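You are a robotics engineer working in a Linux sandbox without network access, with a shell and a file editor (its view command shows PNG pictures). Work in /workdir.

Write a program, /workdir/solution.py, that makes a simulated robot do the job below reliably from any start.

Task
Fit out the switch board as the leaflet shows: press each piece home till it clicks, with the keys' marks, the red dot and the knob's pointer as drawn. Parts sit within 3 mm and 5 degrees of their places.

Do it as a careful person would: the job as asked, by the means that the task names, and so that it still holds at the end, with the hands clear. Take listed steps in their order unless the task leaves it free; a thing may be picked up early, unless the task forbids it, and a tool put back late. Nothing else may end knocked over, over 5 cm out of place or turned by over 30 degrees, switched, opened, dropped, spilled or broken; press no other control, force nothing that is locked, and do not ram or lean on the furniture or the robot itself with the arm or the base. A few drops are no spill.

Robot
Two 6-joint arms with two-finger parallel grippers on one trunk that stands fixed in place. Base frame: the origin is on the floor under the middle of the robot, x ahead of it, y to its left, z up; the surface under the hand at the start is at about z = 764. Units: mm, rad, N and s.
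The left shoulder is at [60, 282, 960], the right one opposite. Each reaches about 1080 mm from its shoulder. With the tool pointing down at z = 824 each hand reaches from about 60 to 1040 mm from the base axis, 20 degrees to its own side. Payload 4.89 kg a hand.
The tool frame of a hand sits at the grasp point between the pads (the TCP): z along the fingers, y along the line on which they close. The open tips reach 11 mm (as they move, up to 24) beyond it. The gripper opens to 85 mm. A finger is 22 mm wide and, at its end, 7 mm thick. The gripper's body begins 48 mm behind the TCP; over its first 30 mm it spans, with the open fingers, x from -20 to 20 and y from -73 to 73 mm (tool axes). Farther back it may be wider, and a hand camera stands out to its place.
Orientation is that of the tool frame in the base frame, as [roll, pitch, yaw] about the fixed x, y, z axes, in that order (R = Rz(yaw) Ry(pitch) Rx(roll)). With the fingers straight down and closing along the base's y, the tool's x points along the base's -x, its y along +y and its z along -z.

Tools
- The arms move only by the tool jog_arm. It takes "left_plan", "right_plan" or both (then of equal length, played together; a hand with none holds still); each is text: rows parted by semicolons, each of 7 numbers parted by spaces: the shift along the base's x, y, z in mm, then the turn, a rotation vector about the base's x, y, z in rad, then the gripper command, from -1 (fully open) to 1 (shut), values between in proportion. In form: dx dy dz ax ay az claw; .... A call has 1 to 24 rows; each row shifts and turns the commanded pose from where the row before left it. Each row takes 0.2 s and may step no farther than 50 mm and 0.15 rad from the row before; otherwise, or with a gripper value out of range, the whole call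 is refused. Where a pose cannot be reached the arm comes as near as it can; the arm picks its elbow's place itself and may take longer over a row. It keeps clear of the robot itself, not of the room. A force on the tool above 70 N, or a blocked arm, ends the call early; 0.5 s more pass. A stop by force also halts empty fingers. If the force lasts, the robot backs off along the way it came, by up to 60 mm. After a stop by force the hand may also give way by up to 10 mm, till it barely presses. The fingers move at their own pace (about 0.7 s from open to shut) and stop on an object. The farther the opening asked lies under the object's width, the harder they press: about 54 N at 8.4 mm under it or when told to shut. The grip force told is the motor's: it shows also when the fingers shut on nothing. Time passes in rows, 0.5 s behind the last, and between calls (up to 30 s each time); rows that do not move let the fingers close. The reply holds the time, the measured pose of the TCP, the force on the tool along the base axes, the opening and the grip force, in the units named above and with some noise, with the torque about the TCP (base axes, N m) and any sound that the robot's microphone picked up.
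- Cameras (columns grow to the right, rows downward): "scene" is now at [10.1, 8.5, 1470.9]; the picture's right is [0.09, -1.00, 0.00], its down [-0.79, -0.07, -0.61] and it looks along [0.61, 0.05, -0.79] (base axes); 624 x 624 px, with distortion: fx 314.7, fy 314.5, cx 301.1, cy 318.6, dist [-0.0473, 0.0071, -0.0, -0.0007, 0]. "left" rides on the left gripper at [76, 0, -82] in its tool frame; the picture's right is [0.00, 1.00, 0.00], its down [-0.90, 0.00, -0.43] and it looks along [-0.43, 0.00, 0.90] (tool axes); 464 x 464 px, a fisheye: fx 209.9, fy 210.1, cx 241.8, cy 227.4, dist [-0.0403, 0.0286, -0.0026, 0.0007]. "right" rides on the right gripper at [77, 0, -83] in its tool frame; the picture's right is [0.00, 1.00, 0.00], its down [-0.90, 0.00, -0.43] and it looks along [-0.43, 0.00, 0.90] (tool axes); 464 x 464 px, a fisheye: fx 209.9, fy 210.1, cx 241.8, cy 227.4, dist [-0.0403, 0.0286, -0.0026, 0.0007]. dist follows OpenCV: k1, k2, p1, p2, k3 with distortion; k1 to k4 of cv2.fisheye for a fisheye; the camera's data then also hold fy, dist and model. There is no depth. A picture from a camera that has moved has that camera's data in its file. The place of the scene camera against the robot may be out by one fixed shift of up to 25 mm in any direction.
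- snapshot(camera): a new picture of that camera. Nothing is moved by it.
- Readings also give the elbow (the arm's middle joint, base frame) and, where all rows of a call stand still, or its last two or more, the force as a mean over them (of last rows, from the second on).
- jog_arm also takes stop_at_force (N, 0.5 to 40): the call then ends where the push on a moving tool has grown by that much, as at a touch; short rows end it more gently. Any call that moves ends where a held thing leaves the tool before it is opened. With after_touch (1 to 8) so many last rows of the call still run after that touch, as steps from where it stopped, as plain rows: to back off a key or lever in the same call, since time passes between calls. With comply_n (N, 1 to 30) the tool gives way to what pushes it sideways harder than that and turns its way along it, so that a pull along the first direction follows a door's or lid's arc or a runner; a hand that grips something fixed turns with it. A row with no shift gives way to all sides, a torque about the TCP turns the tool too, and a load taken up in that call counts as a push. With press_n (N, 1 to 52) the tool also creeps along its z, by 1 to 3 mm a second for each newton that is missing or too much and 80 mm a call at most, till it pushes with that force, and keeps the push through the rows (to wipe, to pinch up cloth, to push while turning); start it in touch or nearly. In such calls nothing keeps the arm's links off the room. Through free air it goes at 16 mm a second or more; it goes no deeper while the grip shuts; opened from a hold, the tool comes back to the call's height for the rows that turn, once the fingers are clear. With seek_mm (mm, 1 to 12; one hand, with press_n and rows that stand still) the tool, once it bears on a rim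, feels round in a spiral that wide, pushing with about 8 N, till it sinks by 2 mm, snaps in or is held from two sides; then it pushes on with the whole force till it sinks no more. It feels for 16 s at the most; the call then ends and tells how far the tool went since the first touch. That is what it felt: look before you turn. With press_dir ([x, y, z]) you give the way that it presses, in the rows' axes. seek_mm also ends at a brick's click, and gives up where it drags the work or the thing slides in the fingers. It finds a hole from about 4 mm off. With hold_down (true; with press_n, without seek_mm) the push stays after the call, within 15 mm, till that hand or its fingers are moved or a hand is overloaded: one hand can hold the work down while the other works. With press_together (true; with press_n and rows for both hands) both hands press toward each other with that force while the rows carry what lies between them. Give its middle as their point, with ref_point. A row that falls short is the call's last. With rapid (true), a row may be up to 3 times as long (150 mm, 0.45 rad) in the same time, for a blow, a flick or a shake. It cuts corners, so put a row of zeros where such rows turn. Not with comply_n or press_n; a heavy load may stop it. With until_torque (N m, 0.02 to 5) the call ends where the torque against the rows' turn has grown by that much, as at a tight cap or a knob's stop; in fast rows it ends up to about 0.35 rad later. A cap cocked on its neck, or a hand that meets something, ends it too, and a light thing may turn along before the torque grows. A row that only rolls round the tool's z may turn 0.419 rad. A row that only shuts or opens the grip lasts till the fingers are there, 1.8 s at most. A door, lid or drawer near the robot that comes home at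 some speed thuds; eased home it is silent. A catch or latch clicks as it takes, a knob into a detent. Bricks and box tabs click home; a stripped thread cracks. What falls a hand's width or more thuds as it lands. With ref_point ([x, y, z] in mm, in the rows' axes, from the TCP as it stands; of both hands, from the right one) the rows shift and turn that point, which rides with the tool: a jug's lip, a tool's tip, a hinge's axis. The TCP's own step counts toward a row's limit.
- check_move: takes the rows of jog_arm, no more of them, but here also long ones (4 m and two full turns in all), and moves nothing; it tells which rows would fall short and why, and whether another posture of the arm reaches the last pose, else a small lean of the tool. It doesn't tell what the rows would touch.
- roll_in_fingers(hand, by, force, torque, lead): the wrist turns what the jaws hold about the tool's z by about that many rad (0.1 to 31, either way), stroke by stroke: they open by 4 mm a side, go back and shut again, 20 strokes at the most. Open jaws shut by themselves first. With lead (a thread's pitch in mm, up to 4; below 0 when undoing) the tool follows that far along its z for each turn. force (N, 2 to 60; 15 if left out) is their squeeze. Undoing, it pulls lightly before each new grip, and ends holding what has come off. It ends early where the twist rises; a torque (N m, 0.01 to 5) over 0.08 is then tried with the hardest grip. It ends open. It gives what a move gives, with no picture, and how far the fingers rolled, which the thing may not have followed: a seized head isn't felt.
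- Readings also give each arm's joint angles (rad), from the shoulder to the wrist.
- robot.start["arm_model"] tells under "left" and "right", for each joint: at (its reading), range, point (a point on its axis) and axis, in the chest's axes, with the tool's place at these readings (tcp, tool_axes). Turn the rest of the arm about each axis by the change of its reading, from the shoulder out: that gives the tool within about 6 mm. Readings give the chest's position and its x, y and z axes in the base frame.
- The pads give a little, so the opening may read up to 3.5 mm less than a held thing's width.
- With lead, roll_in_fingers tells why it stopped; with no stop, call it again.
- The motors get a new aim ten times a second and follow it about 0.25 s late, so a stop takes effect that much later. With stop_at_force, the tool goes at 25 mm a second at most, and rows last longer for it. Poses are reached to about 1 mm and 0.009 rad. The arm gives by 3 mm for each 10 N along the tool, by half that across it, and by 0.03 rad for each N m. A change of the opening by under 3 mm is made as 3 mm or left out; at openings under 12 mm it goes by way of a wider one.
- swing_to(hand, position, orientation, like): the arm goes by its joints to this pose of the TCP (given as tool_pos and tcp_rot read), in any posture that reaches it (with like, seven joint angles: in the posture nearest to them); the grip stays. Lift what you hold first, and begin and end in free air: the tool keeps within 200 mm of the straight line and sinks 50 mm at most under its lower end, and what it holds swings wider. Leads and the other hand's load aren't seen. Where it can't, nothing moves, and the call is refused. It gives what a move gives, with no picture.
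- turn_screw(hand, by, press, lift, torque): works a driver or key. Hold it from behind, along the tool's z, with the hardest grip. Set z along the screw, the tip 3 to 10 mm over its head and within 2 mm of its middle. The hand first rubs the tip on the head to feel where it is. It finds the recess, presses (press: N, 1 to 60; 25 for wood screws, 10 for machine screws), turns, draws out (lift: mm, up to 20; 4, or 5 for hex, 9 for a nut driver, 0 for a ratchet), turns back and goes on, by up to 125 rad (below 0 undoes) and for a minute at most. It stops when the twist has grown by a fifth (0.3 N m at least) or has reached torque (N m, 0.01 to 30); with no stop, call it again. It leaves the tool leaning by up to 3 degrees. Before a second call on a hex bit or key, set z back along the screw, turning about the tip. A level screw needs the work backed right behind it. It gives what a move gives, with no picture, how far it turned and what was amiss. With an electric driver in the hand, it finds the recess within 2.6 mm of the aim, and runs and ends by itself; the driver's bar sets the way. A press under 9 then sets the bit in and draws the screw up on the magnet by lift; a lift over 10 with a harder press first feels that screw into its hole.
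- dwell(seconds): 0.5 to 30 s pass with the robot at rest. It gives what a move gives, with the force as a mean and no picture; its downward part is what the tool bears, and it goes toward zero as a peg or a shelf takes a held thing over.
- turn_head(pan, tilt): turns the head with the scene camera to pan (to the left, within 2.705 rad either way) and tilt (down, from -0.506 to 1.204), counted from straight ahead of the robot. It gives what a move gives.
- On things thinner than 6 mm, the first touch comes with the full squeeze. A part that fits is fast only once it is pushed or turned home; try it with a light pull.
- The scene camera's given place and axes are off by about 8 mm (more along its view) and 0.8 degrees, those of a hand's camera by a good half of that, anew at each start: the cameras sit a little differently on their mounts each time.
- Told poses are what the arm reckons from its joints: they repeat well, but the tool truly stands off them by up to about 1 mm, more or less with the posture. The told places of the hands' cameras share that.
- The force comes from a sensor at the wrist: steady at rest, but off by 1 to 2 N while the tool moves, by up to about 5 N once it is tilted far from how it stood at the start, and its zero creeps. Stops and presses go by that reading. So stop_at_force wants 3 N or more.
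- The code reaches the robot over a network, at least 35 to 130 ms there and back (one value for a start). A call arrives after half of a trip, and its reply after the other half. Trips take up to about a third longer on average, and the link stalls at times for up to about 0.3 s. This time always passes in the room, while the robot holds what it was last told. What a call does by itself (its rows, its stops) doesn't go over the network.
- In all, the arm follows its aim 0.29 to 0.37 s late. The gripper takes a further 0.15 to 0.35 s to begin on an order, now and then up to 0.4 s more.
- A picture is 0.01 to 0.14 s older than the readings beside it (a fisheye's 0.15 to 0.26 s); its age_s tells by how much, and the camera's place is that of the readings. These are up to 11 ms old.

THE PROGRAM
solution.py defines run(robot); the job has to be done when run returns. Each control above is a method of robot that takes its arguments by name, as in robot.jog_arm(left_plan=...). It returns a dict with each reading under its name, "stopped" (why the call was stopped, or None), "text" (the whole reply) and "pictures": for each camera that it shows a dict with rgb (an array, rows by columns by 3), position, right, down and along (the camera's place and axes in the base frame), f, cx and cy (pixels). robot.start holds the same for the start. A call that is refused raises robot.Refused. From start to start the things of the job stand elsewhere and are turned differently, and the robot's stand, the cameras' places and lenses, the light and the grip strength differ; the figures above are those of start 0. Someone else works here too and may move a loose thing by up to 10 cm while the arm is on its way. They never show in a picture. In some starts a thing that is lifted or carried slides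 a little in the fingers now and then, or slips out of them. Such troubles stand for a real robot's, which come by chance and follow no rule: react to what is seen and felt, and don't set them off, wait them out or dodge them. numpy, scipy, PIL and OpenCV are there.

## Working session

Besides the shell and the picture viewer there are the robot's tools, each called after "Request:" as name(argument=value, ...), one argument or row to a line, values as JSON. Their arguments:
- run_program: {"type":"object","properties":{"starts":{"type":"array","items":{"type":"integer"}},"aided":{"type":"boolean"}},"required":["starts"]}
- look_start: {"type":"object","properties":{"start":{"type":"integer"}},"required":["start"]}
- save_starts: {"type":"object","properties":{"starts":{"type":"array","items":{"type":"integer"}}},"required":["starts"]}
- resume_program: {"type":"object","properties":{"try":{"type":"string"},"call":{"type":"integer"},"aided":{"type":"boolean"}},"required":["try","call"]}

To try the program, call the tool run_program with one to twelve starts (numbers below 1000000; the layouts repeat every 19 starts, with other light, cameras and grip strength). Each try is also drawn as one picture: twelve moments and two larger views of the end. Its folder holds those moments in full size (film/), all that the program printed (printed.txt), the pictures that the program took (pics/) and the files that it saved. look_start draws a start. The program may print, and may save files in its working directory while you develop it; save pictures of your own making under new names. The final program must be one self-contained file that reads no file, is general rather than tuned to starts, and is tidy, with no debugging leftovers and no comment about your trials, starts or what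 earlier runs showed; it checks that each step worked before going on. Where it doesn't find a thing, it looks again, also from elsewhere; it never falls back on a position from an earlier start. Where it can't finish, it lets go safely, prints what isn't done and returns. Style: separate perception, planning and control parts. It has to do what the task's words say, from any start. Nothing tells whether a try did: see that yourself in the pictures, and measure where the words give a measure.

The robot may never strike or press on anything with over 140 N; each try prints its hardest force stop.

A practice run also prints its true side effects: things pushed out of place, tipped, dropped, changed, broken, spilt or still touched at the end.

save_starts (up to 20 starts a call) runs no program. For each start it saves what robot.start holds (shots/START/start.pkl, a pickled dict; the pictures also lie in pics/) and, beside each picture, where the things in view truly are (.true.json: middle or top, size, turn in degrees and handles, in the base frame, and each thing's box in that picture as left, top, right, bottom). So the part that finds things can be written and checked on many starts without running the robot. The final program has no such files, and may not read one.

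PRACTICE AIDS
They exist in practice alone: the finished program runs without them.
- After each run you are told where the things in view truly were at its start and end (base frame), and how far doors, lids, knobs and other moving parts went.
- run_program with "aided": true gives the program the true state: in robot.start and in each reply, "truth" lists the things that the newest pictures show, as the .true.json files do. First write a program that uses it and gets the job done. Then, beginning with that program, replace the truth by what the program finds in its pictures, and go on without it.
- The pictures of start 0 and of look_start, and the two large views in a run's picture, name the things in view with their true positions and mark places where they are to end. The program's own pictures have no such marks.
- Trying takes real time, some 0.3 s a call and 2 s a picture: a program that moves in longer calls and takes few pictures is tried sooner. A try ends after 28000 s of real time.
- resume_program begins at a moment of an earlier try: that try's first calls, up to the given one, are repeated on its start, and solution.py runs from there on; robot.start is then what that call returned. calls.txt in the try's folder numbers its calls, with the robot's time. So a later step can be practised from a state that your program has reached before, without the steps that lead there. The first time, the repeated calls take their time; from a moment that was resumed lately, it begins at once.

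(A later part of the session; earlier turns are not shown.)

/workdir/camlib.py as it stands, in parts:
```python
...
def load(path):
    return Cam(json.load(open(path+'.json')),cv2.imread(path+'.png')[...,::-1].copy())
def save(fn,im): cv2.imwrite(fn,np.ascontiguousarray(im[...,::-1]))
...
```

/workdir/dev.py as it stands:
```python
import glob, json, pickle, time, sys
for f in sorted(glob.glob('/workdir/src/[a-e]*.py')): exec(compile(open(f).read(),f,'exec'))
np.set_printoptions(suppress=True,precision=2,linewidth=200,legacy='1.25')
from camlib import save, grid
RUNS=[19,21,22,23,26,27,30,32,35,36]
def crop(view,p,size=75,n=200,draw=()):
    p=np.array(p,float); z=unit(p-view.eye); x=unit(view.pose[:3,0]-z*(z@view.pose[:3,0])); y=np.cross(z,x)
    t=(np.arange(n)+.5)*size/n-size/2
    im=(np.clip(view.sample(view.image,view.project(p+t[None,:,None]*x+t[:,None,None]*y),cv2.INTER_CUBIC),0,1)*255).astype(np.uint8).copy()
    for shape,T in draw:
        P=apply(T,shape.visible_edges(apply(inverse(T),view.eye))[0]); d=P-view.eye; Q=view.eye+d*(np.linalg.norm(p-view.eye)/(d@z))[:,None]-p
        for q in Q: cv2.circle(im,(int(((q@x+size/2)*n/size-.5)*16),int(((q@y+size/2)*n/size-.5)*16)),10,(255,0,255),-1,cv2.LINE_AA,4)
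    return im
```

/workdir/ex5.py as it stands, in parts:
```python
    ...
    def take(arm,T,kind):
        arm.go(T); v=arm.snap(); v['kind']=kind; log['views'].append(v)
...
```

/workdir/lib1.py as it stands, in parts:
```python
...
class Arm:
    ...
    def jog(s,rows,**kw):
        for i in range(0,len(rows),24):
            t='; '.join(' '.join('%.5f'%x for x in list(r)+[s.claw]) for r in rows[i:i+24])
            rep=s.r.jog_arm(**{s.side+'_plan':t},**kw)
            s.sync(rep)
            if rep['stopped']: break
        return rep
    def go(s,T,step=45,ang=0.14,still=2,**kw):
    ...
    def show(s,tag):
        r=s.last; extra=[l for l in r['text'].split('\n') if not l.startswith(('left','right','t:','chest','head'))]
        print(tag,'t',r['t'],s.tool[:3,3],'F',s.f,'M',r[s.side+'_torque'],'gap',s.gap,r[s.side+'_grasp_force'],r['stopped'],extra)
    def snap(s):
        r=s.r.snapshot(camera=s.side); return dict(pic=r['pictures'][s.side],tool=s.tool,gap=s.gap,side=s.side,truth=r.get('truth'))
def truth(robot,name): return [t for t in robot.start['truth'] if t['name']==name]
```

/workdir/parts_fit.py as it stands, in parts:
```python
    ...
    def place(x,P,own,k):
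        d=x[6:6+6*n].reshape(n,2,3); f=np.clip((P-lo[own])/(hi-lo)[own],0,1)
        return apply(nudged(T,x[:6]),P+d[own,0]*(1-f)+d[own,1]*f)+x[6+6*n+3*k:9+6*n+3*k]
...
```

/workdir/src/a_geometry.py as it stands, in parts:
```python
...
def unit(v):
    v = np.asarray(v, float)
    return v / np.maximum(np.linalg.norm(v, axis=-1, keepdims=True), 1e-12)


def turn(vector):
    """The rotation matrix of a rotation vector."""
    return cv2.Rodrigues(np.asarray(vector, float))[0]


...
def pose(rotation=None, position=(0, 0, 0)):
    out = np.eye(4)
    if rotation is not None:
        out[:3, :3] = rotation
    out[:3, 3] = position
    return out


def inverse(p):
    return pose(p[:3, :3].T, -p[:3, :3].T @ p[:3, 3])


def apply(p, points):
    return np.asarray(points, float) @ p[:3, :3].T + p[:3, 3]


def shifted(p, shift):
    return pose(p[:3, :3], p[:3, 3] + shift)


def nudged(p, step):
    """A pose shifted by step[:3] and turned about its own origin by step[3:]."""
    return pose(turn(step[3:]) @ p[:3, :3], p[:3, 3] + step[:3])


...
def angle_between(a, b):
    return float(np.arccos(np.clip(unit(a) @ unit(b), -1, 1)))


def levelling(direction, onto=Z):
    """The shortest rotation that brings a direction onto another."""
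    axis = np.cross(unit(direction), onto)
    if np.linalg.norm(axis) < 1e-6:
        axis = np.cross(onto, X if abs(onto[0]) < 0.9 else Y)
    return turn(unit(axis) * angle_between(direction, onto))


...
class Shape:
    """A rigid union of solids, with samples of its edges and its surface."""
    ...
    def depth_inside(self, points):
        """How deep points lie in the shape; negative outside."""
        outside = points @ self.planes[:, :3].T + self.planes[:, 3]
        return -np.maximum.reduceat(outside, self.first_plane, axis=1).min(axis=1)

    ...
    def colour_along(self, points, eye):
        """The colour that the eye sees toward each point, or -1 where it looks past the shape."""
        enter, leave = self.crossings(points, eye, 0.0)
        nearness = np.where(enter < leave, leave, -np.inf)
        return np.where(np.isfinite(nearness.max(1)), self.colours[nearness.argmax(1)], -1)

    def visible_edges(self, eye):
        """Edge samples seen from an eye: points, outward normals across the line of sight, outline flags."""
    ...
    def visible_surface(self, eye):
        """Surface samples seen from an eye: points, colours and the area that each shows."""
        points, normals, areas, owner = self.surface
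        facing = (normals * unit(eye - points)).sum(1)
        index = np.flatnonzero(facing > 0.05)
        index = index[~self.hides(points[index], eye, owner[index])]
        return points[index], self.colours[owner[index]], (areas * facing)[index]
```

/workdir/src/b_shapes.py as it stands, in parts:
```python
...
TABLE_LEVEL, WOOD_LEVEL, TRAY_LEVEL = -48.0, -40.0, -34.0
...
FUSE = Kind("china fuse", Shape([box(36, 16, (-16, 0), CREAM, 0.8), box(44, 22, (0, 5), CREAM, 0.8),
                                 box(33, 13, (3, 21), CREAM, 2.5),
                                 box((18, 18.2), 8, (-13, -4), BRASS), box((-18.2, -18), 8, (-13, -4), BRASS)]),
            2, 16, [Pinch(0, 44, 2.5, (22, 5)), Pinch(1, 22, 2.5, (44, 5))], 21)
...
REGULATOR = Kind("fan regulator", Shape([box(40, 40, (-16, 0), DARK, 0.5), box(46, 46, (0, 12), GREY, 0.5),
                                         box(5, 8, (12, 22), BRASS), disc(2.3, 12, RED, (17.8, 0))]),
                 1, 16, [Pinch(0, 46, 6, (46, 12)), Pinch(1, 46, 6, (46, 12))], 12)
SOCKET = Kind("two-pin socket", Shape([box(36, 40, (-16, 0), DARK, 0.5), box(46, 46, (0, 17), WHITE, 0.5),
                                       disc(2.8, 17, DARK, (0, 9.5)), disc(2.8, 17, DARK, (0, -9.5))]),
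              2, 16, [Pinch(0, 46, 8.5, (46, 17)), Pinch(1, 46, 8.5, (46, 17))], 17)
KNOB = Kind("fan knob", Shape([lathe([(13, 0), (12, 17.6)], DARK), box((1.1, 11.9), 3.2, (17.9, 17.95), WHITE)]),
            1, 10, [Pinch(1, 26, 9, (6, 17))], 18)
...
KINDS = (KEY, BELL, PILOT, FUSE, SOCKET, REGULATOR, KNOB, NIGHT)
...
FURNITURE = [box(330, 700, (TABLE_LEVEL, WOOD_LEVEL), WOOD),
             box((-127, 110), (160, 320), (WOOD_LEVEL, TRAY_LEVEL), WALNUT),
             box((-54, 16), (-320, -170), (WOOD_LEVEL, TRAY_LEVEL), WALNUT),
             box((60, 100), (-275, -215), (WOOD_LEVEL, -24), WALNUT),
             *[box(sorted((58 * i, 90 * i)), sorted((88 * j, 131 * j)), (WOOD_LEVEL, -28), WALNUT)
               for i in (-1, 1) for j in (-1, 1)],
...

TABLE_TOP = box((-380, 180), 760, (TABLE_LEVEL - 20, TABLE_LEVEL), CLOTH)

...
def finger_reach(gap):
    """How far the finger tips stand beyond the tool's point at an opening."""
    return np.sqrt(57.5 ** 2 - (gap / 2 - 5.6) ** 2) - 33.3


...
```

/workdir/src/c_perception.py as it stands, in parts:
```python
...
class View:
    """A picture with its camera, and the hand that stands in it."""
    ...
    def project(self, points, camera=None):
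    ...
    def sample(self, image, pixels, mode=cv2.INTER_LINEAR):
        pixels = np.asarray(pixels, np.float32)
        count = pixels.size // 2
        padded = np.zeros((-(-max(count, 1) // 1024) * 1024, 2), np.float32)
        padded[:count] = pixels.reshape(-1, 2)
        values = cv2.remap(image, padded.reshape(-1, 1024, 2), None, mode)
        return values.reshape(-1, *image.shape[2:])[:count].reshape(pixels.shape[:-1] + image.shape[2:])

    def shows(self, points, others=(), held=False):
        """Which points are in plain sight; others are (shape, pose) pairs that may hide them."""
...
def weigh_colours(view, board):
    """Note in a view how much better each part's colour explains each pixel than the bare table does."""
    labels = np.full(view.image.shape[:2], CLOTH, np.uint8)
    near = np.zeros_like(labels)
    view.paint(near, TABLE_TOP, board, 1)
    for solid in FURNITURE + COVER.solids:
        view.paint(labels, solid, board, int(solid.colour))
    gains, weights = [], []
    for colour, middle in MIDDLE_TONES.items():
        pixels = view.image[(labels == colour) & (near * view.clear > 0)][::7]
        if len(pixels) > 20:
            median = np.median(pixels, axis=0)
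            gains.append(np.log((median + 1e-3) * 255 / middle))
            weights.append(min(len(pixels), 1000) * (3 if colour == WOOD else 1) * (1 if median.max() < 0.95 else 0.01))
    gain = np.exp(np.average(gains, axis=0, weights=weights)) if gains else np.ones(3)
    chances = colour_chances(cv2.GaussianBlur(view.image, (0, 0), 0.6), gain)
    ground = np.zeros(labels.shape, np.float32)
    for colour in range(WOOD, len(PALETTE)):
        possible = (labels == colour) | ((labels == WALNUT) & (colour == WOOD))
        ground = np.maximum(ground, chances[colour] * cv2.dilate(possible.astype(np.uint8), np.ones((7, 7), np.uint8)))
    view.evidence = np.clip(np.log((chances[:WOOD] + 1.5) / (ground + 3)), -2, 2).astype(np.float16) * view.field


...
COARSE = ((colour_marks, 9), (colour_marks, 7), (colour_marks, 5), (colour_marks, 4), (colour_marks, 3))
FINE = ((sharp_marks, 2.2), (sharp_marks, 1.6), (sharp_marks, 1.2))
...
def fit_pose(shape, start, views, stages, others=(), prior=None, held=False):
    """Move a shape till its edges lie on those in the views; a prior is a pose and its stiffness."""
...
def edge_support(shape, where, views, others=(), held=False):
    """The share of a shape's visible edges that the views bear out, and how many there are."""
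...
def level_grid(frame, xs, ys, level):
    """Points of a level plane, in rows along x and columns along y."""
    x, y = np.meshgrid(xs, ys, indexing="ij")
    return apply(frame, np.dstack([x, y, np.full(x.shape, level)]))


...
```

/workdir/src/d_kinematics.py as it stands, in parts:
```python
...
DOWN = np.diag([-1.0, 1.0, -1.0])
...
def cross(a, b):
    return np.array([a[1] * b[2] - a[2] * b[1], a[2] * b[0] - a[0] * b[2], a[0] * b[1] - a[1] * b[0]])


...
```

View /workdir/pics/a.png

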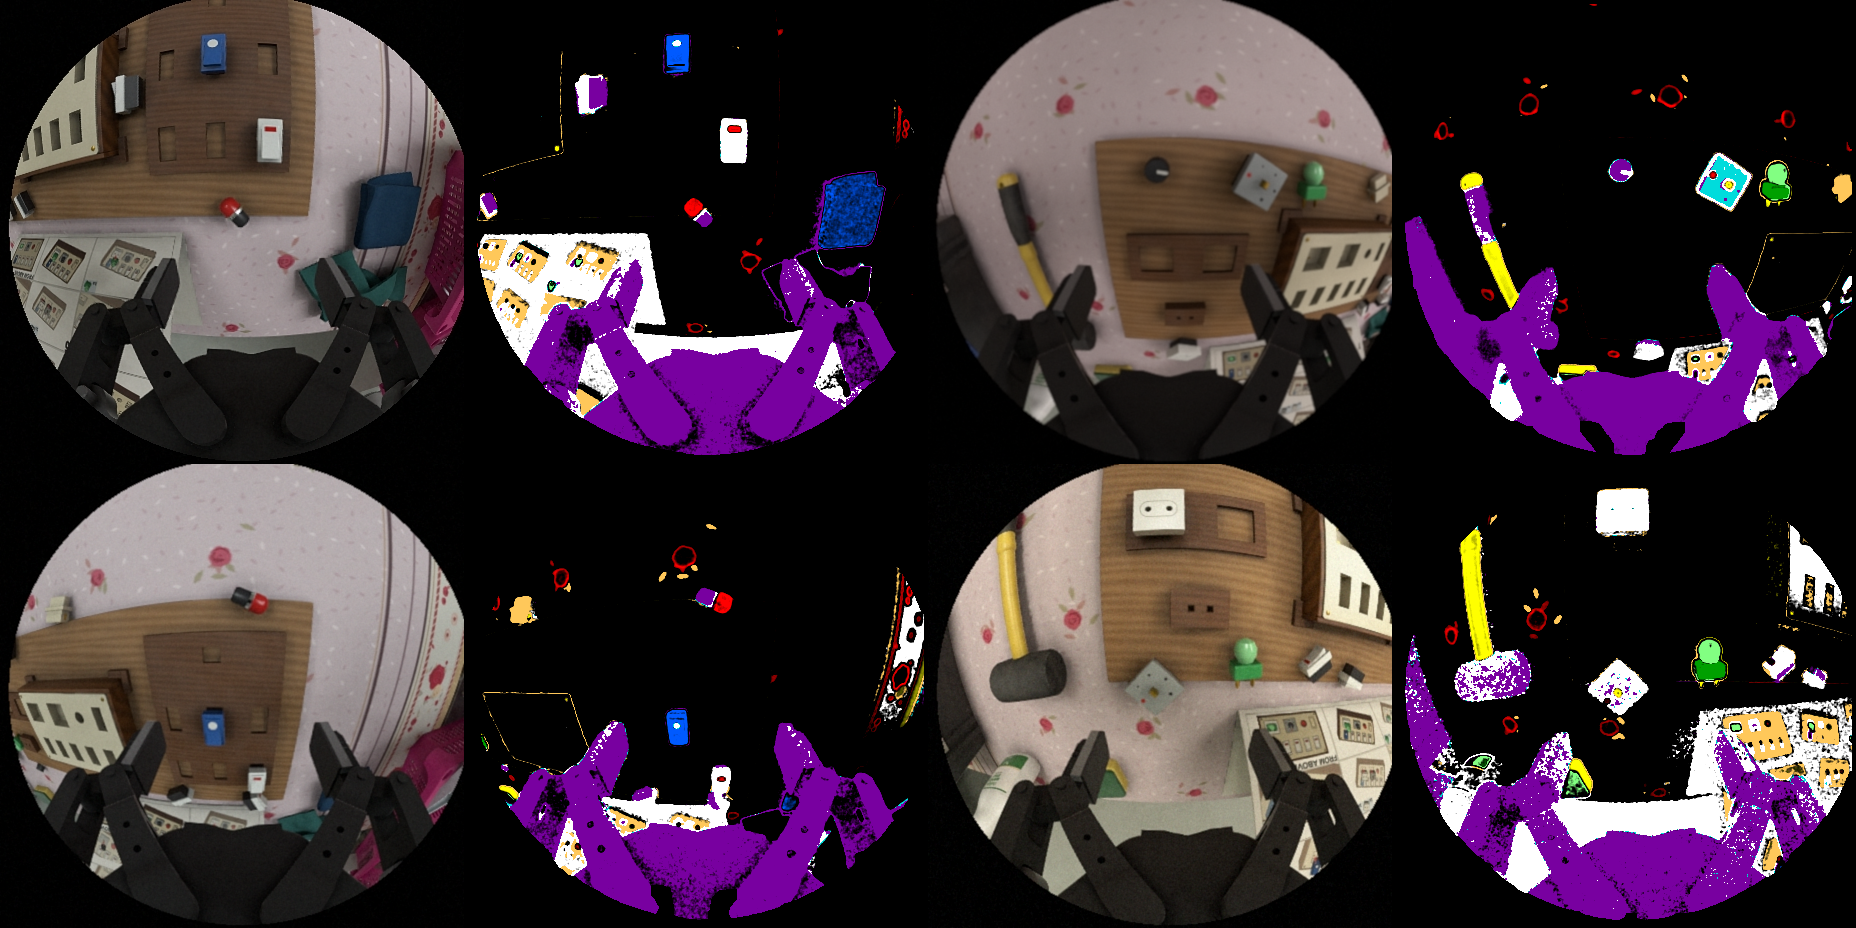

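```bash
cd /workdir && python3 - <<'EOF'
s=open('src/c_perception.py').read()
s=s.replace('''min(len(pixels), 1000) * (3 if colour == WOOD else 1) * (1 if median.max() < 0.95 else 0.01))''','''min(len(pixels), 500) * (1 if median.max() < 0.95 else 0.01))''')
s=s.replace('''    view.evidence = np.clip(np.log((chances[:WOOD] + 1.5) / (ground + 3)), -2, 2).astype(np.float16) * view.field
''','''    chances = chances[:WOOD] + 1.5
    rivals = 0.3 * np.maximum(np.log(chances / chances.max(0)), -5)
    view.evidence = np.clip(np.minimum(np.log(chances / (ground + 3)), 2) + rivals, -2, 2).astype(np.float16) * view.field
''')
open('src/c_perception.py','w').write(s)
EOF
cat > src/c_search.py <<'EOF'


# ----- the parts -------------------------------------------------------------

@dataclass(eq=False)
class Sighting:
    """A part as the pictures show it."""
    kind: Kind
    where: np.ndarray
    explained: float = 0.0     # colour evidence, summed over the area that the part shows
    fill: float = 0.0          # the same for each unit of that area, -2 to 2
    support: float = 0.0       # the share of its edges that were found
    leak: float = 0.0          # the share of its outline beyond which its colour goes on

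    @property
    def centre(self):
        return apply(self.where, self.kind.shape.centre)

    @property
    def merit(self):
        return self.explained * (0.3 + self.support) * (1 - self.leak)

    @property
    def credible(self):
        return self.fill > 0.5 and self.support > 0.3 and self.leak < 0.3

    @property
    def body(self):
        return self.kind.shape, self.where


def evidence_at(view, colours, points):
    u, v = np.clip(np.rint(view.project(points)).astype(int), 0, np.array(view.image.shape[1::-1]) - 1).T
    return view.evidence[colours, v, u].astype(float)


def appraise(kind, where, views, others=(), held=False):
    """How well a part at a pose agrees with the views."""
    total, area, leaks = 0.0, 1e-6, [[]]
    for view in views:
        eye = apply(inverse(where), view.eye)
        points, colours, areas = kind.shape.visible_surface(eye)
        seen = view.shows(apply(where, points), others, held)
        total += areas[seen] @ evidence_at(view, colours[seen], apply(where, points[seen]))
        area += areas[seen].sum()
        points, _, out, _ = kind.shape.visible_edges(eye)
        inner, beyond = kind.shape.colour_along(points - out, eye), points + 3 * out
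        rim = (inner >= 0) & (kind.shape.colour_along(beyond, eye) < 0) & view.shows(apply(where, beyond), others, held)
        leaks.append(evidence_at(view, inner[rim], apply(where, beyond[rim])) > 0.5)
    leaks = np.concatenate(leaks)
    return Sighting(kind, where, total / len(views), total / area,
                    edge_support(kind.shape, where, views, others, held)[0], leaks.sum() / max(len(leaks), 1))


def spiral_directions(count):
    k = np.arange(count) + 0.5
    z, angle = 1 - 2 * k / count, k * np.pi * (3 - np.sqrt(5))
    return np.c_[np.sqrt(1 - z * z) * np.cos(angle), np.sqrt(1 - z * z) * np.sin(angle), z]


SIGHT_LINES = spiral_directions(160)


@lru_cache(maxsize=None)
def templates(kind, count=80):
    """For each line of sight: points spread over what a part shows, their colours, the area of each."""
    rows = []
    for line in SIGHT_LINES:
        points, colours, areas = kind.shape.visible_surface(kind.shape.centre + 200 * line)
        order = np.argsort(colours + np.random.default_rng(0).random(len(colours)))
        chosen = order[np.searchsorted(np.cumsum(areas[order]), (np.arange(count) + 0.5) * areas.sum() / count)]
        rows.append((points[chosen] - kind.shape.centre, colours[chosen], areas.sum() / count))
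    return [np.array(column) for column in zip(*rows)]


def template_scores(kind, rotations, centres, shifts, views):
    """The colour evidence for a part turned by each rotation about each centre and moved by each shift."""
    points, colours, areas = templates(kind)
    scores = np.zeros((len(rotations), len(shifts)), np.float32)
    middle = centres.mean(0)
    for view in views:
        rows, columns = view.image.shape[:2]
        line = (np.einsum("nij,ni->nj", rotations, view.eye - centres) @ SIGHT_LINES.T).argmax(1)
        pixels = np.rint(view.project(points[line] @ rotations.transpose(0, 2, 1) + centres[:, None])).astype(np.int32)
        moves = np.rint(view.project(middle + shifts) - view.project(middle)).astype(np.int32)
        index = ((colours[line] * rows + pixels[..., 1]) * columns + pixels[..., 0]).astype(np.int32)
        evidence = (view.evidence * view.clear).astype(np.float32).ravel()
        for k, (du, dv) in enumerate(moves):
            scores[:, k] += evidence.take(index + (dv * columns + du), mode="clip").sum(1) * areas[line]
    return scores / len(views)


@lru_cache(maxsize=None)
def resting_turns(kind, tilted):
    """The ways in which a part can lie on a level top, or else lean on an edge."""
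    downs = [-Z, Z, X] + ([Y] if kind.symmetry != 0 and kind is not KNOB else []) + ([-Y] if kind.symmetry == 1 else [])
    leans = [np.eye(3)] + [turn(0.4 * turn(k * np.pi / 3 * Z) @ X) for k in range(6 * tilted)]
    turns = []
    for down in downs:
        repeats = (kind.symmetry or 18) if down[2] else 1
        turns += [lean @ turn(yaw * Z) @ levelling(down, -Z) for lean in leans
                  for yaw in np.arange(18 // repeats) * np.pi / 9]
    return np.array(turns)


def levels_under(board, spot, radius):
    """The heights of the tops that lie within a radius of a spot."""
    local = apply(inverse(board), spot)[:2]
    levels = set()
    for solid in [TABLE_TOP] + FURNITURE:
        low, high = solid.points.min(0), solid.points.max(0)
        inside = np.minimum(local - low[:2], high[:2] - local).min()
        if inside > radius:
            levels = {level for level in levels if level >= WOOD_LEVEL and high[2] < -1}
        if inside > -radius:
            levels.add(high[2])
    return board[2, 3] + np.array(sorted(levels or {TABLE_LEVEL}))


def first_guesses(kind, spot, views, board, count=3):
    """The resting poses near a spot that best match the colours in the views, with their scores."""
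    levels = levels_under(board, spot, 22)
    turns = resting_turns(kind, len(levels) > 1)
    heights = -(turns[:, 2] @ (kind.shape.corners - kind.shape.centre).T).min(1)
    steps = np.arange(-12, 13, 4.0)
    shifts = np.array(list(itertools.product(steps, steps, levels - levels[0])))
    centres = np.c_[np.tile(spot[:2], (len(turns), 1)), levels[0] + heights]
    scores = template_scores(kind, turns, centres, shifts, views)
    best, guesses = scores.max(1), []
    while len(guesses) < count and best.max() > 0:
        k = best.argmax()
        centre = centres[k] + shifts[scores[k].argmax()]
        guesses.append((best[k], pose(turns[k], centre - turns[k] @ kind.shape.centre)))
        best[turns[:, 2] @ turns[k, 2] > 0.8] *= np.where(turns[turns[:, 2] @ turns[k, 2] > 0.8][:, :, 2] @ turns[k, :, 2] > 0.7, 0, 1)
    return guesses


def look_alikes(kind, where):
    """Poses in which a part has nearly the same outline."""
    if kind is KNOB:
        turns = [turn(k * np.pi / 9 * Z) for k in range(1, 18)]
    elif kind in (REGULATOR, SOCKET):
        turns = [turn(k * np.pi / 2 * Z) for k in range(1, 4 // kind.symmetry)]
    else:
        turns = [turn(np.pi * Z)] if kind.symmetry == 1 else [turn(np.pi * X)] if kind is FUSE else []
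    return [where @ pose(t, kind.shape.centre - t @ kind.shape.centre) for t in turns]


def pin_down(kind, start, views, others):
    """The best sighting that can be reached from a rough pose."""
    where = fit_pose(kind.shape, start, views, COARSE + FINE, others)
    return appraise(kind, where, views, others)


def settle_turn(sighting, views, others, held=False, prior=None):
    """Choose between the poses that differ only in small marks."""
    kind = sighting.kind
    rivals = look_alikes(kind, sighting.where)
    if kind is KNOB:
        rivals = [max(rivals, key=lambda where: appraise(kind, where, views, others, held).explained)]
    rivals = [appraise(kind, fit_pose(kind.shape, where, views, FINE, others, prior, held), views, others, held)
              for where in rivals]
    return max([sighting] + rivals, key=lambda s: s.merit)


def views_of(spot, views, screens, count=3):
    """The nearest views that show the space around a spot, one from each place."""
    probes = spot + np.array(list(itertools.product((-14, 0, 14), (-14, 0, 14), (0, 10))))
    rated = [(view.shows(probes, screens).mean(), view) for view in views]
    rated = sorted((r for r in rated if r[0] > 0.6), key=lambda r: np.linalg.norm(r[1].eye - spot) / r[0] ** 2)
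    chosen = []
    for _, view in rated:
        if len(chosen) < count and all(angle_between(view.eye - spot, c.eye - spot) > 0.2 for c in chosen):
            chosen.append(view)
    return chosen


def likely_spots(views, board, xs, ys, screens):
    """Places on the table at which all views show the colours of some part, the likeliest first."""
    cell = 4.0
    grid = level_grid(np.eye(4), np.arange(xs[0], xs[1], cell), np.arange(ys[0], ys[1], cell), TABLE_LEVEL)
    for solid in (FURNITURE[0], FURNITURE[-1]):
        low, high = solid.points.min(0), solid.points.max(0)
        grid[((grid[..., :2] > low[:2]) & (grid[..., :2] < high[:2])).all(2), 2] = high[2]
    points = apply(board, grid + (0, 0, 12)).reshape(-1, 3)
    total, weight = np.zeros(len(points)), np.full(len(points), 1e-3)
    for view in views:
        strongest = np.delete(view.evidence, (CHROME, BRASS), axis=0).max(0).astype(np.float32)
        nearness = view.shows(points, screens[:1]) * (200 / np.linalg.norm(points - view.eye, axis=1)) ** 4
        total += nearness * view.sample(np.clip(strongest, 0, 1), view.project(points))
        weight += nearness
    share = ndimage.gaussian_filter((total / weight).reshape(grid.shape[:2]), 7 / cell)
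    peaks = np.flatnonzero((share == ndimage.maximum_filter(share, 5)) & (share > 0.4))
    return points[peaks[np.argsort(-share.ravel()[peaks])]]


def find_parts(views, board, xs, ys, kinds, known=()):
    """Sightings of parts of the given kinds in a region of the board's frame, beside those known."""
    screens, found = [(BOX, board)] + [s.body for s in known], []
    others = [(FIXTURE, board)] + screens[1:]
    for spot in likely_spots(views, board, xs, ys, screens):
        if any(s.kind.shape.depth_inside(apply(inverse(s.where), [spot]))[0] > -4 for s in [*known, *found]):
            continue
        near = views_of(spot, views, screens)
        if len(near) < 2:
            continue
        guesses = sorted(((score, kind, where) for kind in kinds
                          for score, where in first_guesses(kind, spot, near, board)), key=lambda g: -g[0])
        around = others + [s.body for s in found]
        trials = [pin_down(kind, where, near, around) for score, kind, where in guesses[:4] if score > 0.6 * guesses[0][0]]
        trials = [s for s in trials if s.credible]
        if trials:
            found.append(settle_turn(max(trials, key=lambda s: s.merit), near, around))
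    kept = []
    for sighting in sorted(found, key=lambda s: -s.merit):
        if all(np.linalg.norm(sighting.centre - s.centre) > 19 for s in [*known, *kept]):
            kept.append(sighting)
    return kept
EOF
python3 - <<'EOF'
s=open('/workdir/src/b_shapes.py').read()
s=s.replace('''TABLE_TOP = box''','''FIXTURE, BOX = Shape(FURNITURE), Shape(FURNITURE[-1:])
TABLE_TOP = box''')
open('/workdir/src/b_shapes.py','w').write(s)
EOF
cat > t_find.py <<'EOF'
from dev import *
cal=pickle.load(open('calib.pkl','rb')); KN={k.name:k for k in KINDS}; ims=[]
for s in map(int,sys.argv[1:]):
    log=pickle.load(open(f'runs/007_start{s}/log.pkl','rb')); board=cal[s]['bleft']; t0=time.time()
    V=[View(v['pic'],cal[s][v['side']],v['tool'],v['gap']) for v in log['views']]
    for v in V: weigh_colours(v,board)
    T={}
    for v in log['views']:
        for t in v['truth']:
            if t['name'] in KN: T[(t['name'],round(t['centre'][0]/15),round(t['centre'][1]/15))]=t
    T=list(T.values()); t1=time.time()
    F=find_parts(V,board,(-270,200),(-360,360),KINDS); print('start',s,len(F),round(t1-t0,1),round(time.time()-t1,1))
    used=set(); row=[]
    for f in F:
        i=min(range(len(T)),key=lambda i:np.linalg.norm(T[i]['centre']-f.centre)); t=T[i]; d=f.centre-t['centre']; tilt=np.degrees(angle_between(f.where[:3,2],Z))
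        ok=t['name']==f.kind.name and np.linalg.norm(d)<3 and abs(tilt-t['tilt'])<6; used.add(i)
        if not ok or f.support<.5 or f.fill<1 or f.leak>.1 or '-v' in sys.argv: print('  ','ok ' if ok else 'BAD',f.kind.name,(f.centre-board[:3,3]).round(),d.round(1),int(tilt),t['tilt'],'m%.0f fill%.2f sup%.2f leak%.2f'%(f.merit,f.fill,f.support,f.leak))
        row.append(crop(views_of(f.centre,V,[(BOX,board)])[0],f.centre,75,150,[f.body]))
    for i,t in enumerate(T):
        if i not in used: print('   MISS',t['name'],(t['centre']-board[:3,3]).round(),t['tilt'])
    ims+=(row+[np.zeros((150,150,3),np.uint8)]*12)[:12]
save('pics/a.png',grid(ims,12))
EOF
export OMP_NUM_THREADS=1 OPENBLAS_NUM_THREADS=1; python3 t_find.py 19 21 22 23 26
```

```text
start 19 12 1.6 9.3
   BAD piano switch [ 207. -169.  -31.] [73.1 46.7 -7.8] 96 0 m317 fill0.59 sup0.32 leak0.24
start 21 11 1.6 9.7
   ok  night lamp [-124.  -95.  -28.] [1.1 0.7 0.2] 85 88 m1421 fill1.58 sup0.50 leak0.01
   ok  china fuse [-139.   59.  -29.] [ 0.7 -0.4  0.5] 88 90 m1311 fill1.73 sup0.44 leak0.01
   BAD fan knob [-131. -285.  -36.] [ 0.6 -2.4 -4.1] 145 0 m424 fill0.88 sup0.57 leak0.00
start 22 13 1.5 8.3
   BAD two-pin socket [224. -68. -33.] [ 60.9 142.8  -2.3] 26 0 m949 fill0.91 sup0.36 leak0.28
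   BAD fan knob [ 163. -210.  -34.] [ 0.5  0.4 -3.5] 171 0 m872 fill1.60 sup0.67 leak0.00
   BAD two-pin socket [ 215. -193.  -33.] [52.5 17.6 -2.5] 53 0 m597 fill0.73 sup0.39 leak0.27
start 23 12 1.4 9.0
   BAD two-pin socket [197. 181. -20.] [56.6 14.8  8. ] 117 90 m518 fill1.04 sup0.30 leak0.25
start 26 11 1.4 6.7
   BAD fan knob [-172. -157.  -36.] [ 1.6 -0.8 -1.4] 152 26 m747 fill1.35 sup0.63 leak0.00
   ok  pilot lamp [-220.  219.  -35.] [-1.2 -1.9  0.4] 97 100 m429 fill0.87 sup0.52 leak0.07
```

View /workdir/pics/a.png

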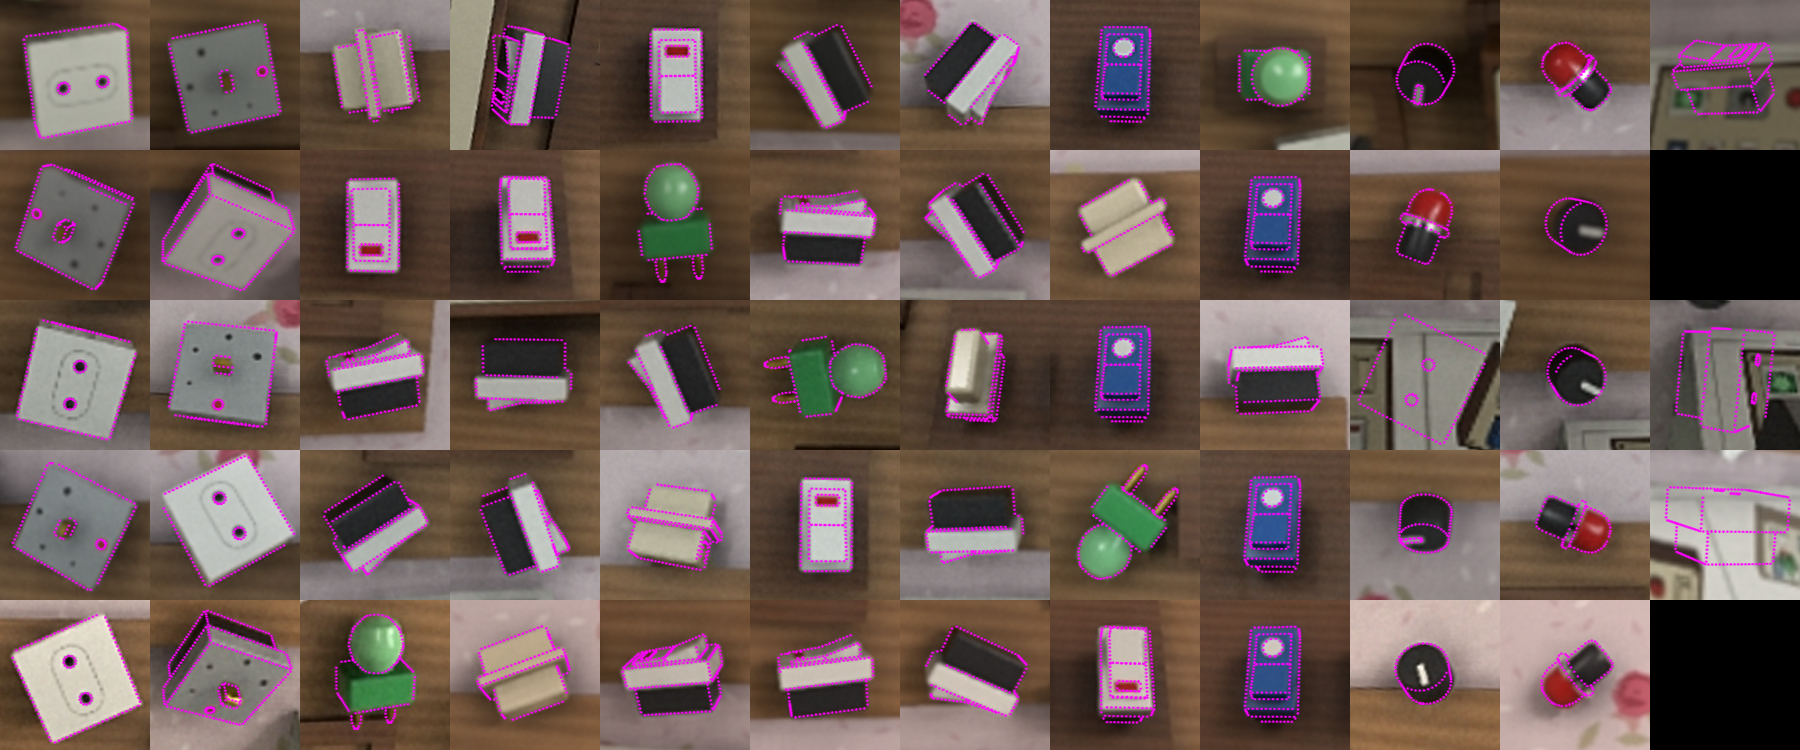

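```bash
cd /workdir
tail -12 runs/009_start0/calls.txt | cut -c1-400
cat > ex8.py <<'EOF'
def claw_for(gap): return float(np.clip(1-gap/42.6,-1,1))
def tool_in(z,y,tip,gap):
    z=unit(z); y=unit(y); return pose(np.c_[np.cross(y,z),y,z],np.array(tip,float)-z*finger_reach(gap))
def run(robot):
    L=Arm(robot,'left'); R=Arm(robot,'right'); B=np.array(truth(robot,'switch board')[0]['centre'])+[0,0,20]
    L.go(pose(DOWN,[430,440,1000])); A=R; Z6=np.zeros(6)
    def pick(P,g,w):
        A.claw=claw_for(w+14); A.go(shifted(A.tool,[0,0,max(0,930-A.tool[2,3])])); T=P@g; A.go(shifted(T,[0,0,930-T[2,3]])); A.go(shifted(T,[0,0,30])); A.snap(); A.go(T,step=10); A.claw=1; A.jog([Z6]); A.show('grip'); A.go(shifted(T,[0,0,930-T[2,3]])); A.show('lifted')
    def hover(S,g,h):
        T=S@g; A.go(shifted(T,[0,0,930-T[2,3]])); A.go(shifted(T,[0,0,h])); A.snap(); print('home z',T[2,3]); A.jog([np.r_[0,0,-2.,0,0,0]]*int(h/2+2)+[Z6],stop_at_force=4); A.show('touch')
    def leave(w):
        A.claw=claw_for(w+8); A.jog([Z6]); A.show('open'); A.jog([Z6]*3); A.show('still'); A.jog([np.r_[0,0,3.,0,0,0]]+[Z6]*2); A.show('up3'); A.jog([np.r_[0,0,30.,0,0,0]]*2+[Z6]*2); A.show('up60'); A.snap()
    def yawed(name,dz,extra=0):
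        t=truth(robot,name)[0]; return pose(turn(Z*np.radians(t['yaw']+90+extra)),np.array(t['centre'])-[0,0,dz])
    g=tool_in(-Z,Y,[0,0,3],46); pick(yawed('two-pin socket',.5,180),g,46); hover(nudged(pose(None,B+[-36,-76,0]),np.r_[1.5,1.5,0,0,0,.03]),g,22)
    for n in (8,8,8,25,38,50):
        A.jog([Z6]*5,press_n=n,comply_n=2); A.show(f'press{n}'); print(Rotation.from_matrix(A.tool[:3,:3]@DOWN).as_rotvec(degrees=True))
        if 'snap' in A.last['text']: break
    leave(46)
    g=tool_in(-Z,X,[0,0,2.5],46); pick(yawed('fan regulator',3),g,46); hover(nudged(pose(None,B+[-36,-6,0]),np.r_[3.5,2,0,0,0,0]),g,22)
    A.jog([Z6]*5,press_n=12,seek_mm=6); A.show('seek')
    for n in (25,38,50):
        A.jog([Z6]*5,press_n=n); A.show(f'press{n}')
        if 'snap' in A.last['text']: break
    A.jog([np.r_[0,0,2.,0,0,0]]+[Z6]*2); A.show('up2 held');A.jog([np.r_[0,0,2.,0,0,0]]+[Z6]*2); A.show('up2 held')
    leave(46)
    g=tool_in(-Z,Y,[0,0,4],25); pick(yawed('fan knob',9),g,25); hover(pose(None,B+[-36,-6,12]),g,16)
    for n in (8,25,38,50):
        A.jog([Z6]*5,press_n=n,comply_n=2); A.show(f'press{n}')
        if 'snap' in A.last['text']: break
    leave(25)
    g=tool_in(-Z,Y,[0,0,4],34); pick(yawed('night lamp',13.5),g,34); hover(pose(None,B+[-36,-76,17]),g,22)
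    for n in (8,25,38,50):
        A.jog([Z6]*5,press_n=n,comply_n=2); A.show(f'press{n}')
        if 'snap' in A.last['text']: break
    leave(34)
EOF
cat src/a_geometry.py src/b_shapes.py src/d_kinematics.py lib1.py ex8.py > solution.py
```

```text
37 56.2 s jog_arm
38 57.9 s jog_arm
39 60.0 s jog_arm
40 64.3 s jog_arm
41 66.9 s jog_arm
42 68.4 s jog_arm
43 68.4 s snapshot
44 70.3 s jog_arm
45 72.2 s jog_arm
46 74.7 s jog_arm
47 76.2 s jog_arm
48 76.2 s snapshot
```

Request:
run_program(
  starts=[0],
  aided=true,
)

```text
start 0: the program ran to its end; ended at 120 s after 79 calls; force stops 0; side effects: none; picture: runs/010_start0/film.png
truly, at the start (base frame, mm): piano switch middle [818.0, 315.0, 789.0], turned -90.0 degrees; piano switch middle [752.0, 158.0, 784.0], turned 90.0 degrees; piano switch middle [870.0, -108.0, 784.0], turned 115.0 degrees; piano switch middle [562.0, 301.0, 780.0], turned -173.0 degrees; bell push middle [723.0, 260.0, 789.0], turned -90.0 degrees; china fuse middle [588.0, 38.0, 783.0], turned 111.0 degrees; pilot lamp middle [898.0, 279.0, 785.0], turned -48.0 degrees; fan regulator middle [620.0, -53.0, 791.0], turned 12.0 degrees; two-pin socket middle [877.0, -197.0, 788.0], turned 100.0 degrees; fan knob middle [690.0, -133.0, 781.0], turned -105.0 degrees; night lamp middle [823.0, -225.0, 802.0], turned -90.0 degrees; switch board middle [743.0, 20.0, 792.0], turned -90.0 degrees; switch parts board middle [743.0, 20.0, 776.0], turned -90.0 degrees; rubber mallet middle [760.0, -450.0, 793.0], turned 6.0 degrees
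truly, at the end (base frame, mm): piano switch middle [818.0, 315.0, 789.0], turned -90.0 degrees; piano switch middle [752.0, 158.0, 784.0], turned 90.0 degrees; piano switch middle [871.0, -107.0, 784.0], turned 115.0 degrees; piano switch middle [562.0, 301.0, 780.0], turned -173.0 degrees; bell push middle [723.0, 260.0, 789.0], turned -90.0 degrees; china fuse middle [588.0, 38.0, 783.0], turned 111.0 degrees; pilot lamp middle [898.0, 279.0, 785.0], turned -48.0 degrees; fan regulator middle [708.0, 14.0, 815.0], turned -90.0 degrees; two-pin socket middle [708.0, -56.0, 813.0], turned 91.0 degrees; fan knob middle [708.0, 14.0, 832.0], turned -89.0 degrees; night lamp middle [708.0, -55.0, 844.0], turned -89.0 degrees; switch board middle [744.0, 21.0, 792.0], turned -90.0 degrees; switch parts board middle [743.0, 20.0, 776.0], turned -90.0 degrees; switch leaflet middle [1032.0, 4.0, 897.0], turned -89.0 degrees; rubber mallet middle [760.0, -450.0, 793.0], turned 6.0 degrees
.5 855.4] F [0.7 0.9 0.8] M [-0.12, 0.09, 0.0] gap 25.7 53.8 stopped in row 8 (right hand): the force on the tool changed by as much as was asked; the commanded pose now lies on the row's line, as far along as the tool got ["stopped in row 8 (right hand): the force on the tool changed by as much as was asked; the commanded pose now lies on the row's line, as far along as the tool got"]
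press8 t 85.9 [707.7  14.4 855.3] F [-0.7  1.8  7.4] M [-0.1, 0.12, 0.0] gap 25.7 54.0 None []
press25 t 87.6 [707.2  14.3 854.2] F [-1.5 -0.1 24.3] M [-0.06, 0.32, -0.06] gap 25.7 54.0 None ['heard: snap']
open t 89.2 [707.2  14.3 854.2] F [ 1.3  0.5 -0.5] M [-0.06, 0.19, 0.02] gap 33.1 0.1 None []
still t 90.5 [707.2  14.3 854.3] F [ 1.1  0.4 -0.5] M [-0.05, 0.16, 0.02] gap 33.1 0.1 None []
up3 t 91.8 [706.9  13.7 846.4] F [-0.2 -0.3  4. ] M [-0.02, 0.11, 0.03] gap 33.1 0.1 None []
up60 t 93.2 [706.6  13.5 904.6] F [ 0.4  0.  -1.1] M [-0.01, 0.06, -0.02] gap 33.1 0.1 None []
grip t 101.7 [ 822.8 -224.5  815.4] F [0.7 0.2 0. ] M [0.0, 0.09, 0.01] gap 33.9 53.4 None []
lifted t 103.3 [ 822.9 -225.8  930.8] F [ 0.6  0.1 -1. ] M [-0.01, 0.11, 0.0] gap 33.9 54.2 None []
home z 856.0585840844143
touch t 108.9 [707.3 -55.6 868.6] F [ 0.4 -0.1 -0.1] M [0.03, 0.06, 0.06] gap 33.9 54.1 stopped in row 7 (right hand): the force on the tool changed by as much as was asked; the commanded pose now lies on the row's line, as far along as the tool got ["stopped in row 7 (right hand): the force on the tool changed by as much as was asked; the commanded pose now lies on the row's line, as far along as the tool got"]
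press8 t 110.5 [707.2 -55.5 867.5] F [-1.7  1.1  7.9] M [0.06, 0.07, 0.08] gap 33.9 53.7 None []
press25 t 112.2 [707.1 -55.6 861.4] F [-2.4  0.3 21.8] M [-0.03, 0.16, 0.23] gap 33.9 53.7 None []
press38 t 113.9 [707.4 -55.5 856.9] F [-3.  -0.7 36.1] M [-0.01, 0.38, 0.09] gap 33.9 53.5 None ['heard: snap']
open t 116.0 [707.7 -55.5 856.9] F [-0.1  0.2 -0.2] M [-0.03, 0.0, -0.01] gap 42.9 0.0 None []
still t 117.2 [707.7 -55.5 856.9] F [-0.2  0.3 -0.3] M [-0.05, -0.02, -0.01] gap 42.9 0.1 None []
up3 t 119.1 [706.3 -55.6 851. ] F [ 1.2  0.5 19.3] M [0.0, 0.1, 0.01] gap 41.7 6.3 None []
up60 t 120.0 [704.8 -55.7 899.9] F [ 0.   0.6 -0.9] M [-0.08, 0.02, -0.03] gap 40.6 0.2 stopped in row 3 (right hand): the held thing left the tool; the commanded pose is now the measured one ['stopped in row 3 (right hand): the held thing left the tool; the commanded pose is now the measured one']
```

```bash
cd /workdir && cut -c1-330 runs/010_start0/printed.txt | sed 's/stopped in row \([0-9]*\) (right hand): the force on the tool changed.*/STOP\1/' | head -40; python3 -c "
from camlib import *; import glob
fs=[f for f in sorted(glob.glob('runs/010_start0/pics/*.png'))[3:]]
ims=[cv2.resize(cv2.imread(f)[130:362,126:358,::-1],(464,464),interpolation=cv2.INTER_CUBIC) for f in fs]
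save('pics/a.png',grid(ims[:12],4))"
```

```text
grip t 11.9 [ 876.6 -197.   812.2] F [0.4 0.2 0.2] M [0.0, 0.07, 0.01] gap 46.0 53.3 None []
lifted t 13.6 [ 877.1 -197.4  930.7] F [ 0.5 -0.1 -0.6] M [0.02, 0.05, -0.02] gap 46.0 53.5 None []
home z 836.5041056856145
touch t 18.9 [708.6 -54.6 852.1] F [ 0.1 -0.7  0.3] M [0.06, 0.08, -0.03] gap 46.0 53.1 STOP6
press8 t 20.6 [707.8 -55.6 849.5] F [-1.4 -2.8  6.1] M [-0.19, 0.16, -0.12] gap 46.0 53.2 None []
[-0.21 -0.06  1.41]
press8 t 22.2 [707.7 -55.7 849.5] F [1.3 0.2 7.5] M [-0.11, 0.11, -0.15] gap 46.0 53.4 None []
[ 0.04 -0.29  1.41]
press8 t 23.9 [707.7 -55.7 849.4] F [1.4 0.3 7.4] M [-0.14, 0.11, -0.12] gap 46.0 53.4 None []
[ 0.04 -0.29  1.29]
press25 t 25.6 [707.  -55.9 836.6] F [-0.8 -2.  20.9] M [-0.08, 0.36, -0.19] gap 46.0 53.3 None ['heard: snap']
[-0.09 -0.12  1.29]
open t 27.2 [707.  -56.  836.5] F [ 0.9 -0.3  0. ] M [0.06, 0.14, 0.0] gap 55.0 0.0 None []
still t 28.5 [707.1 -55.9 836.6] F [ 1.  -0.4  0.1] M [0.07, 0.15, 0.0] gap 55.0 0.1 None []
up3 t 29.8 [706.6 -56.  831.7] F [ 0.5 -0.4  4.7] M [0.0, 0.13, -0.01] gap 55.0 1.2 None []
up60 t 31.3 [706.4 -55.9 889.3] F [ 0.6  0.2 -0.9] M [-0.02, 0.08, 0.0] gap 55.0 0.1 None []
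grip t 39.3 [619.7 -53.6 812. ] F [ 0.   0.7 -0.5] M [-0.1, 0.02, -0.01] gap 46.0 53.3 None []
lifted t 41.0 [620.2 -52.7 929.7] F [ 0.2 -0.1 -0.9] M [0.0, 0.04, -0.01] gap 46.0 53.3 None []
home z 836.0041056856145
touch t 48.3 [710.5  16.1 855.2] F [0.1 0.5 0.2] M [-0.08, 0.0, -0.01] gap 46.0 53.8 STOP4
seek t 54.6 [707.4  14.3 840.4] F [0.  0.4 0. ] M [-0.01, 0.08, 0.0] gap 46.0 53.2 stopped in row 5 (right hand): it sank and bears again, or is held from two sides; the commanded pose is now the measured one ['the right tool went since the first touch: [-3.1, -2.1, -14.5]', 'stopped in row 5 (right hand): it sank and bears agai
press25 t 56.2 [707.4  14.6 840.1] F [-5.7 -2.7 24.6] M [-0.11, 0.24, 0.02] gap 46.0 53.8 None []
press38 t 57.9 [707.   14.5 839.1] F [-8.2 -4.4 36.8] M [-0.23, 0.4, 0.0] gap 46.0 53.7 None ['heard: snap']
up2 held t 59.2 [707.7  14.8 838.9] F [-7.1 -1.6 32.9] M [-0.19, 0.36, -0.03] gap 46.0 53.4 None []
up2 held t 60.4 [707.7  14.8 838.9] F [-6.9 -4.  31.1] M [-0.18, 0.36, -0.02] gap 46.0 53.8 None []
open t 62.5 [708.   14.9 838.9] F [ 0.6  0.2 -0.3] M [-0.02, 0.09, -0.01] gap 55.0 0.1 None []
still t 63.8 [708.   14.9 839. ] F [ 0.5  0.2 -0.3] M [-0.02, 0.07, -0.01] gap 55.0 0.2 None []
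up3 t 65.7 [707.4  14.8 832.3] F [-2.2 -1.3 12.8] M [-0.09, 0.21, -0.04] gap 52.3 3.1 None []
up60 t 67.2 [707.3  14.6 886.7] F [ 0.1  0.2 -0.7] M [-0.02, 0.05, 0.0] gap 55.0 0.1 None []
grip t 77.0 [ 690.6 -131.7  802.8] F [1.5 2.5 5.5] M [0.07, 0.13, -0.03] gap 25.7 53.7 None []
lifted t 78.7 [ 689.6 -134.   927.2] F [ 0.1  0.  -1. ] M [0.0, 0.02, -0.03] gap 25.7 54.2 None []
home z 851.784498771558
touch t 84.2 [707.4  14.5 855.4] F [0.7 0.9 0.8] M [-0.12, 0.09, 0.0] gap 25.7 53.8 STOP8
press8 t 85.9 [707.7  14.4 855.3] F [-0.7  1.8  7.4] M [-0.1, 0.12, 0.0] gap 25.7 54.0 None []
press25 t 87.6 [707.2  14.3 854.2] F [-1.5 -0.1 24.3] M [-0.06, 0.32, -0.06] gap 25.7 54.0 None ['heard: snap']
open t 89.2 [707.2  14.3 854.2] F [ 1.3  0.5 -0.5] M [-0.06, 0.19, 0.02] gap 33.1 0.1 None []
still t 90.5 [707.2  14.3 854.3] F [ 1.1  0.4 -0.5] M [-0.05, 0.16, 0.02] gap 33.1 0.1 None []
up3 t 91.8 [706.9  13.7 846.4] F [-0.2 -0.3  4. ] M [-0.02, 0.11, 0.03] gap 33.1 0.1 None []
up60 t 93.2 [706.6  13.5 904.6] F [ 0.4  0.  -1.1] M [-0.01, 0.06, -0.02] gap 33.1 0.1 None []
grip t 101.7 [ 822.8 -224.5  815.4] F [0.7 0.2 0. ] M [0.0, 0.09, 0.01] gap 33.9 53.4 None []
```

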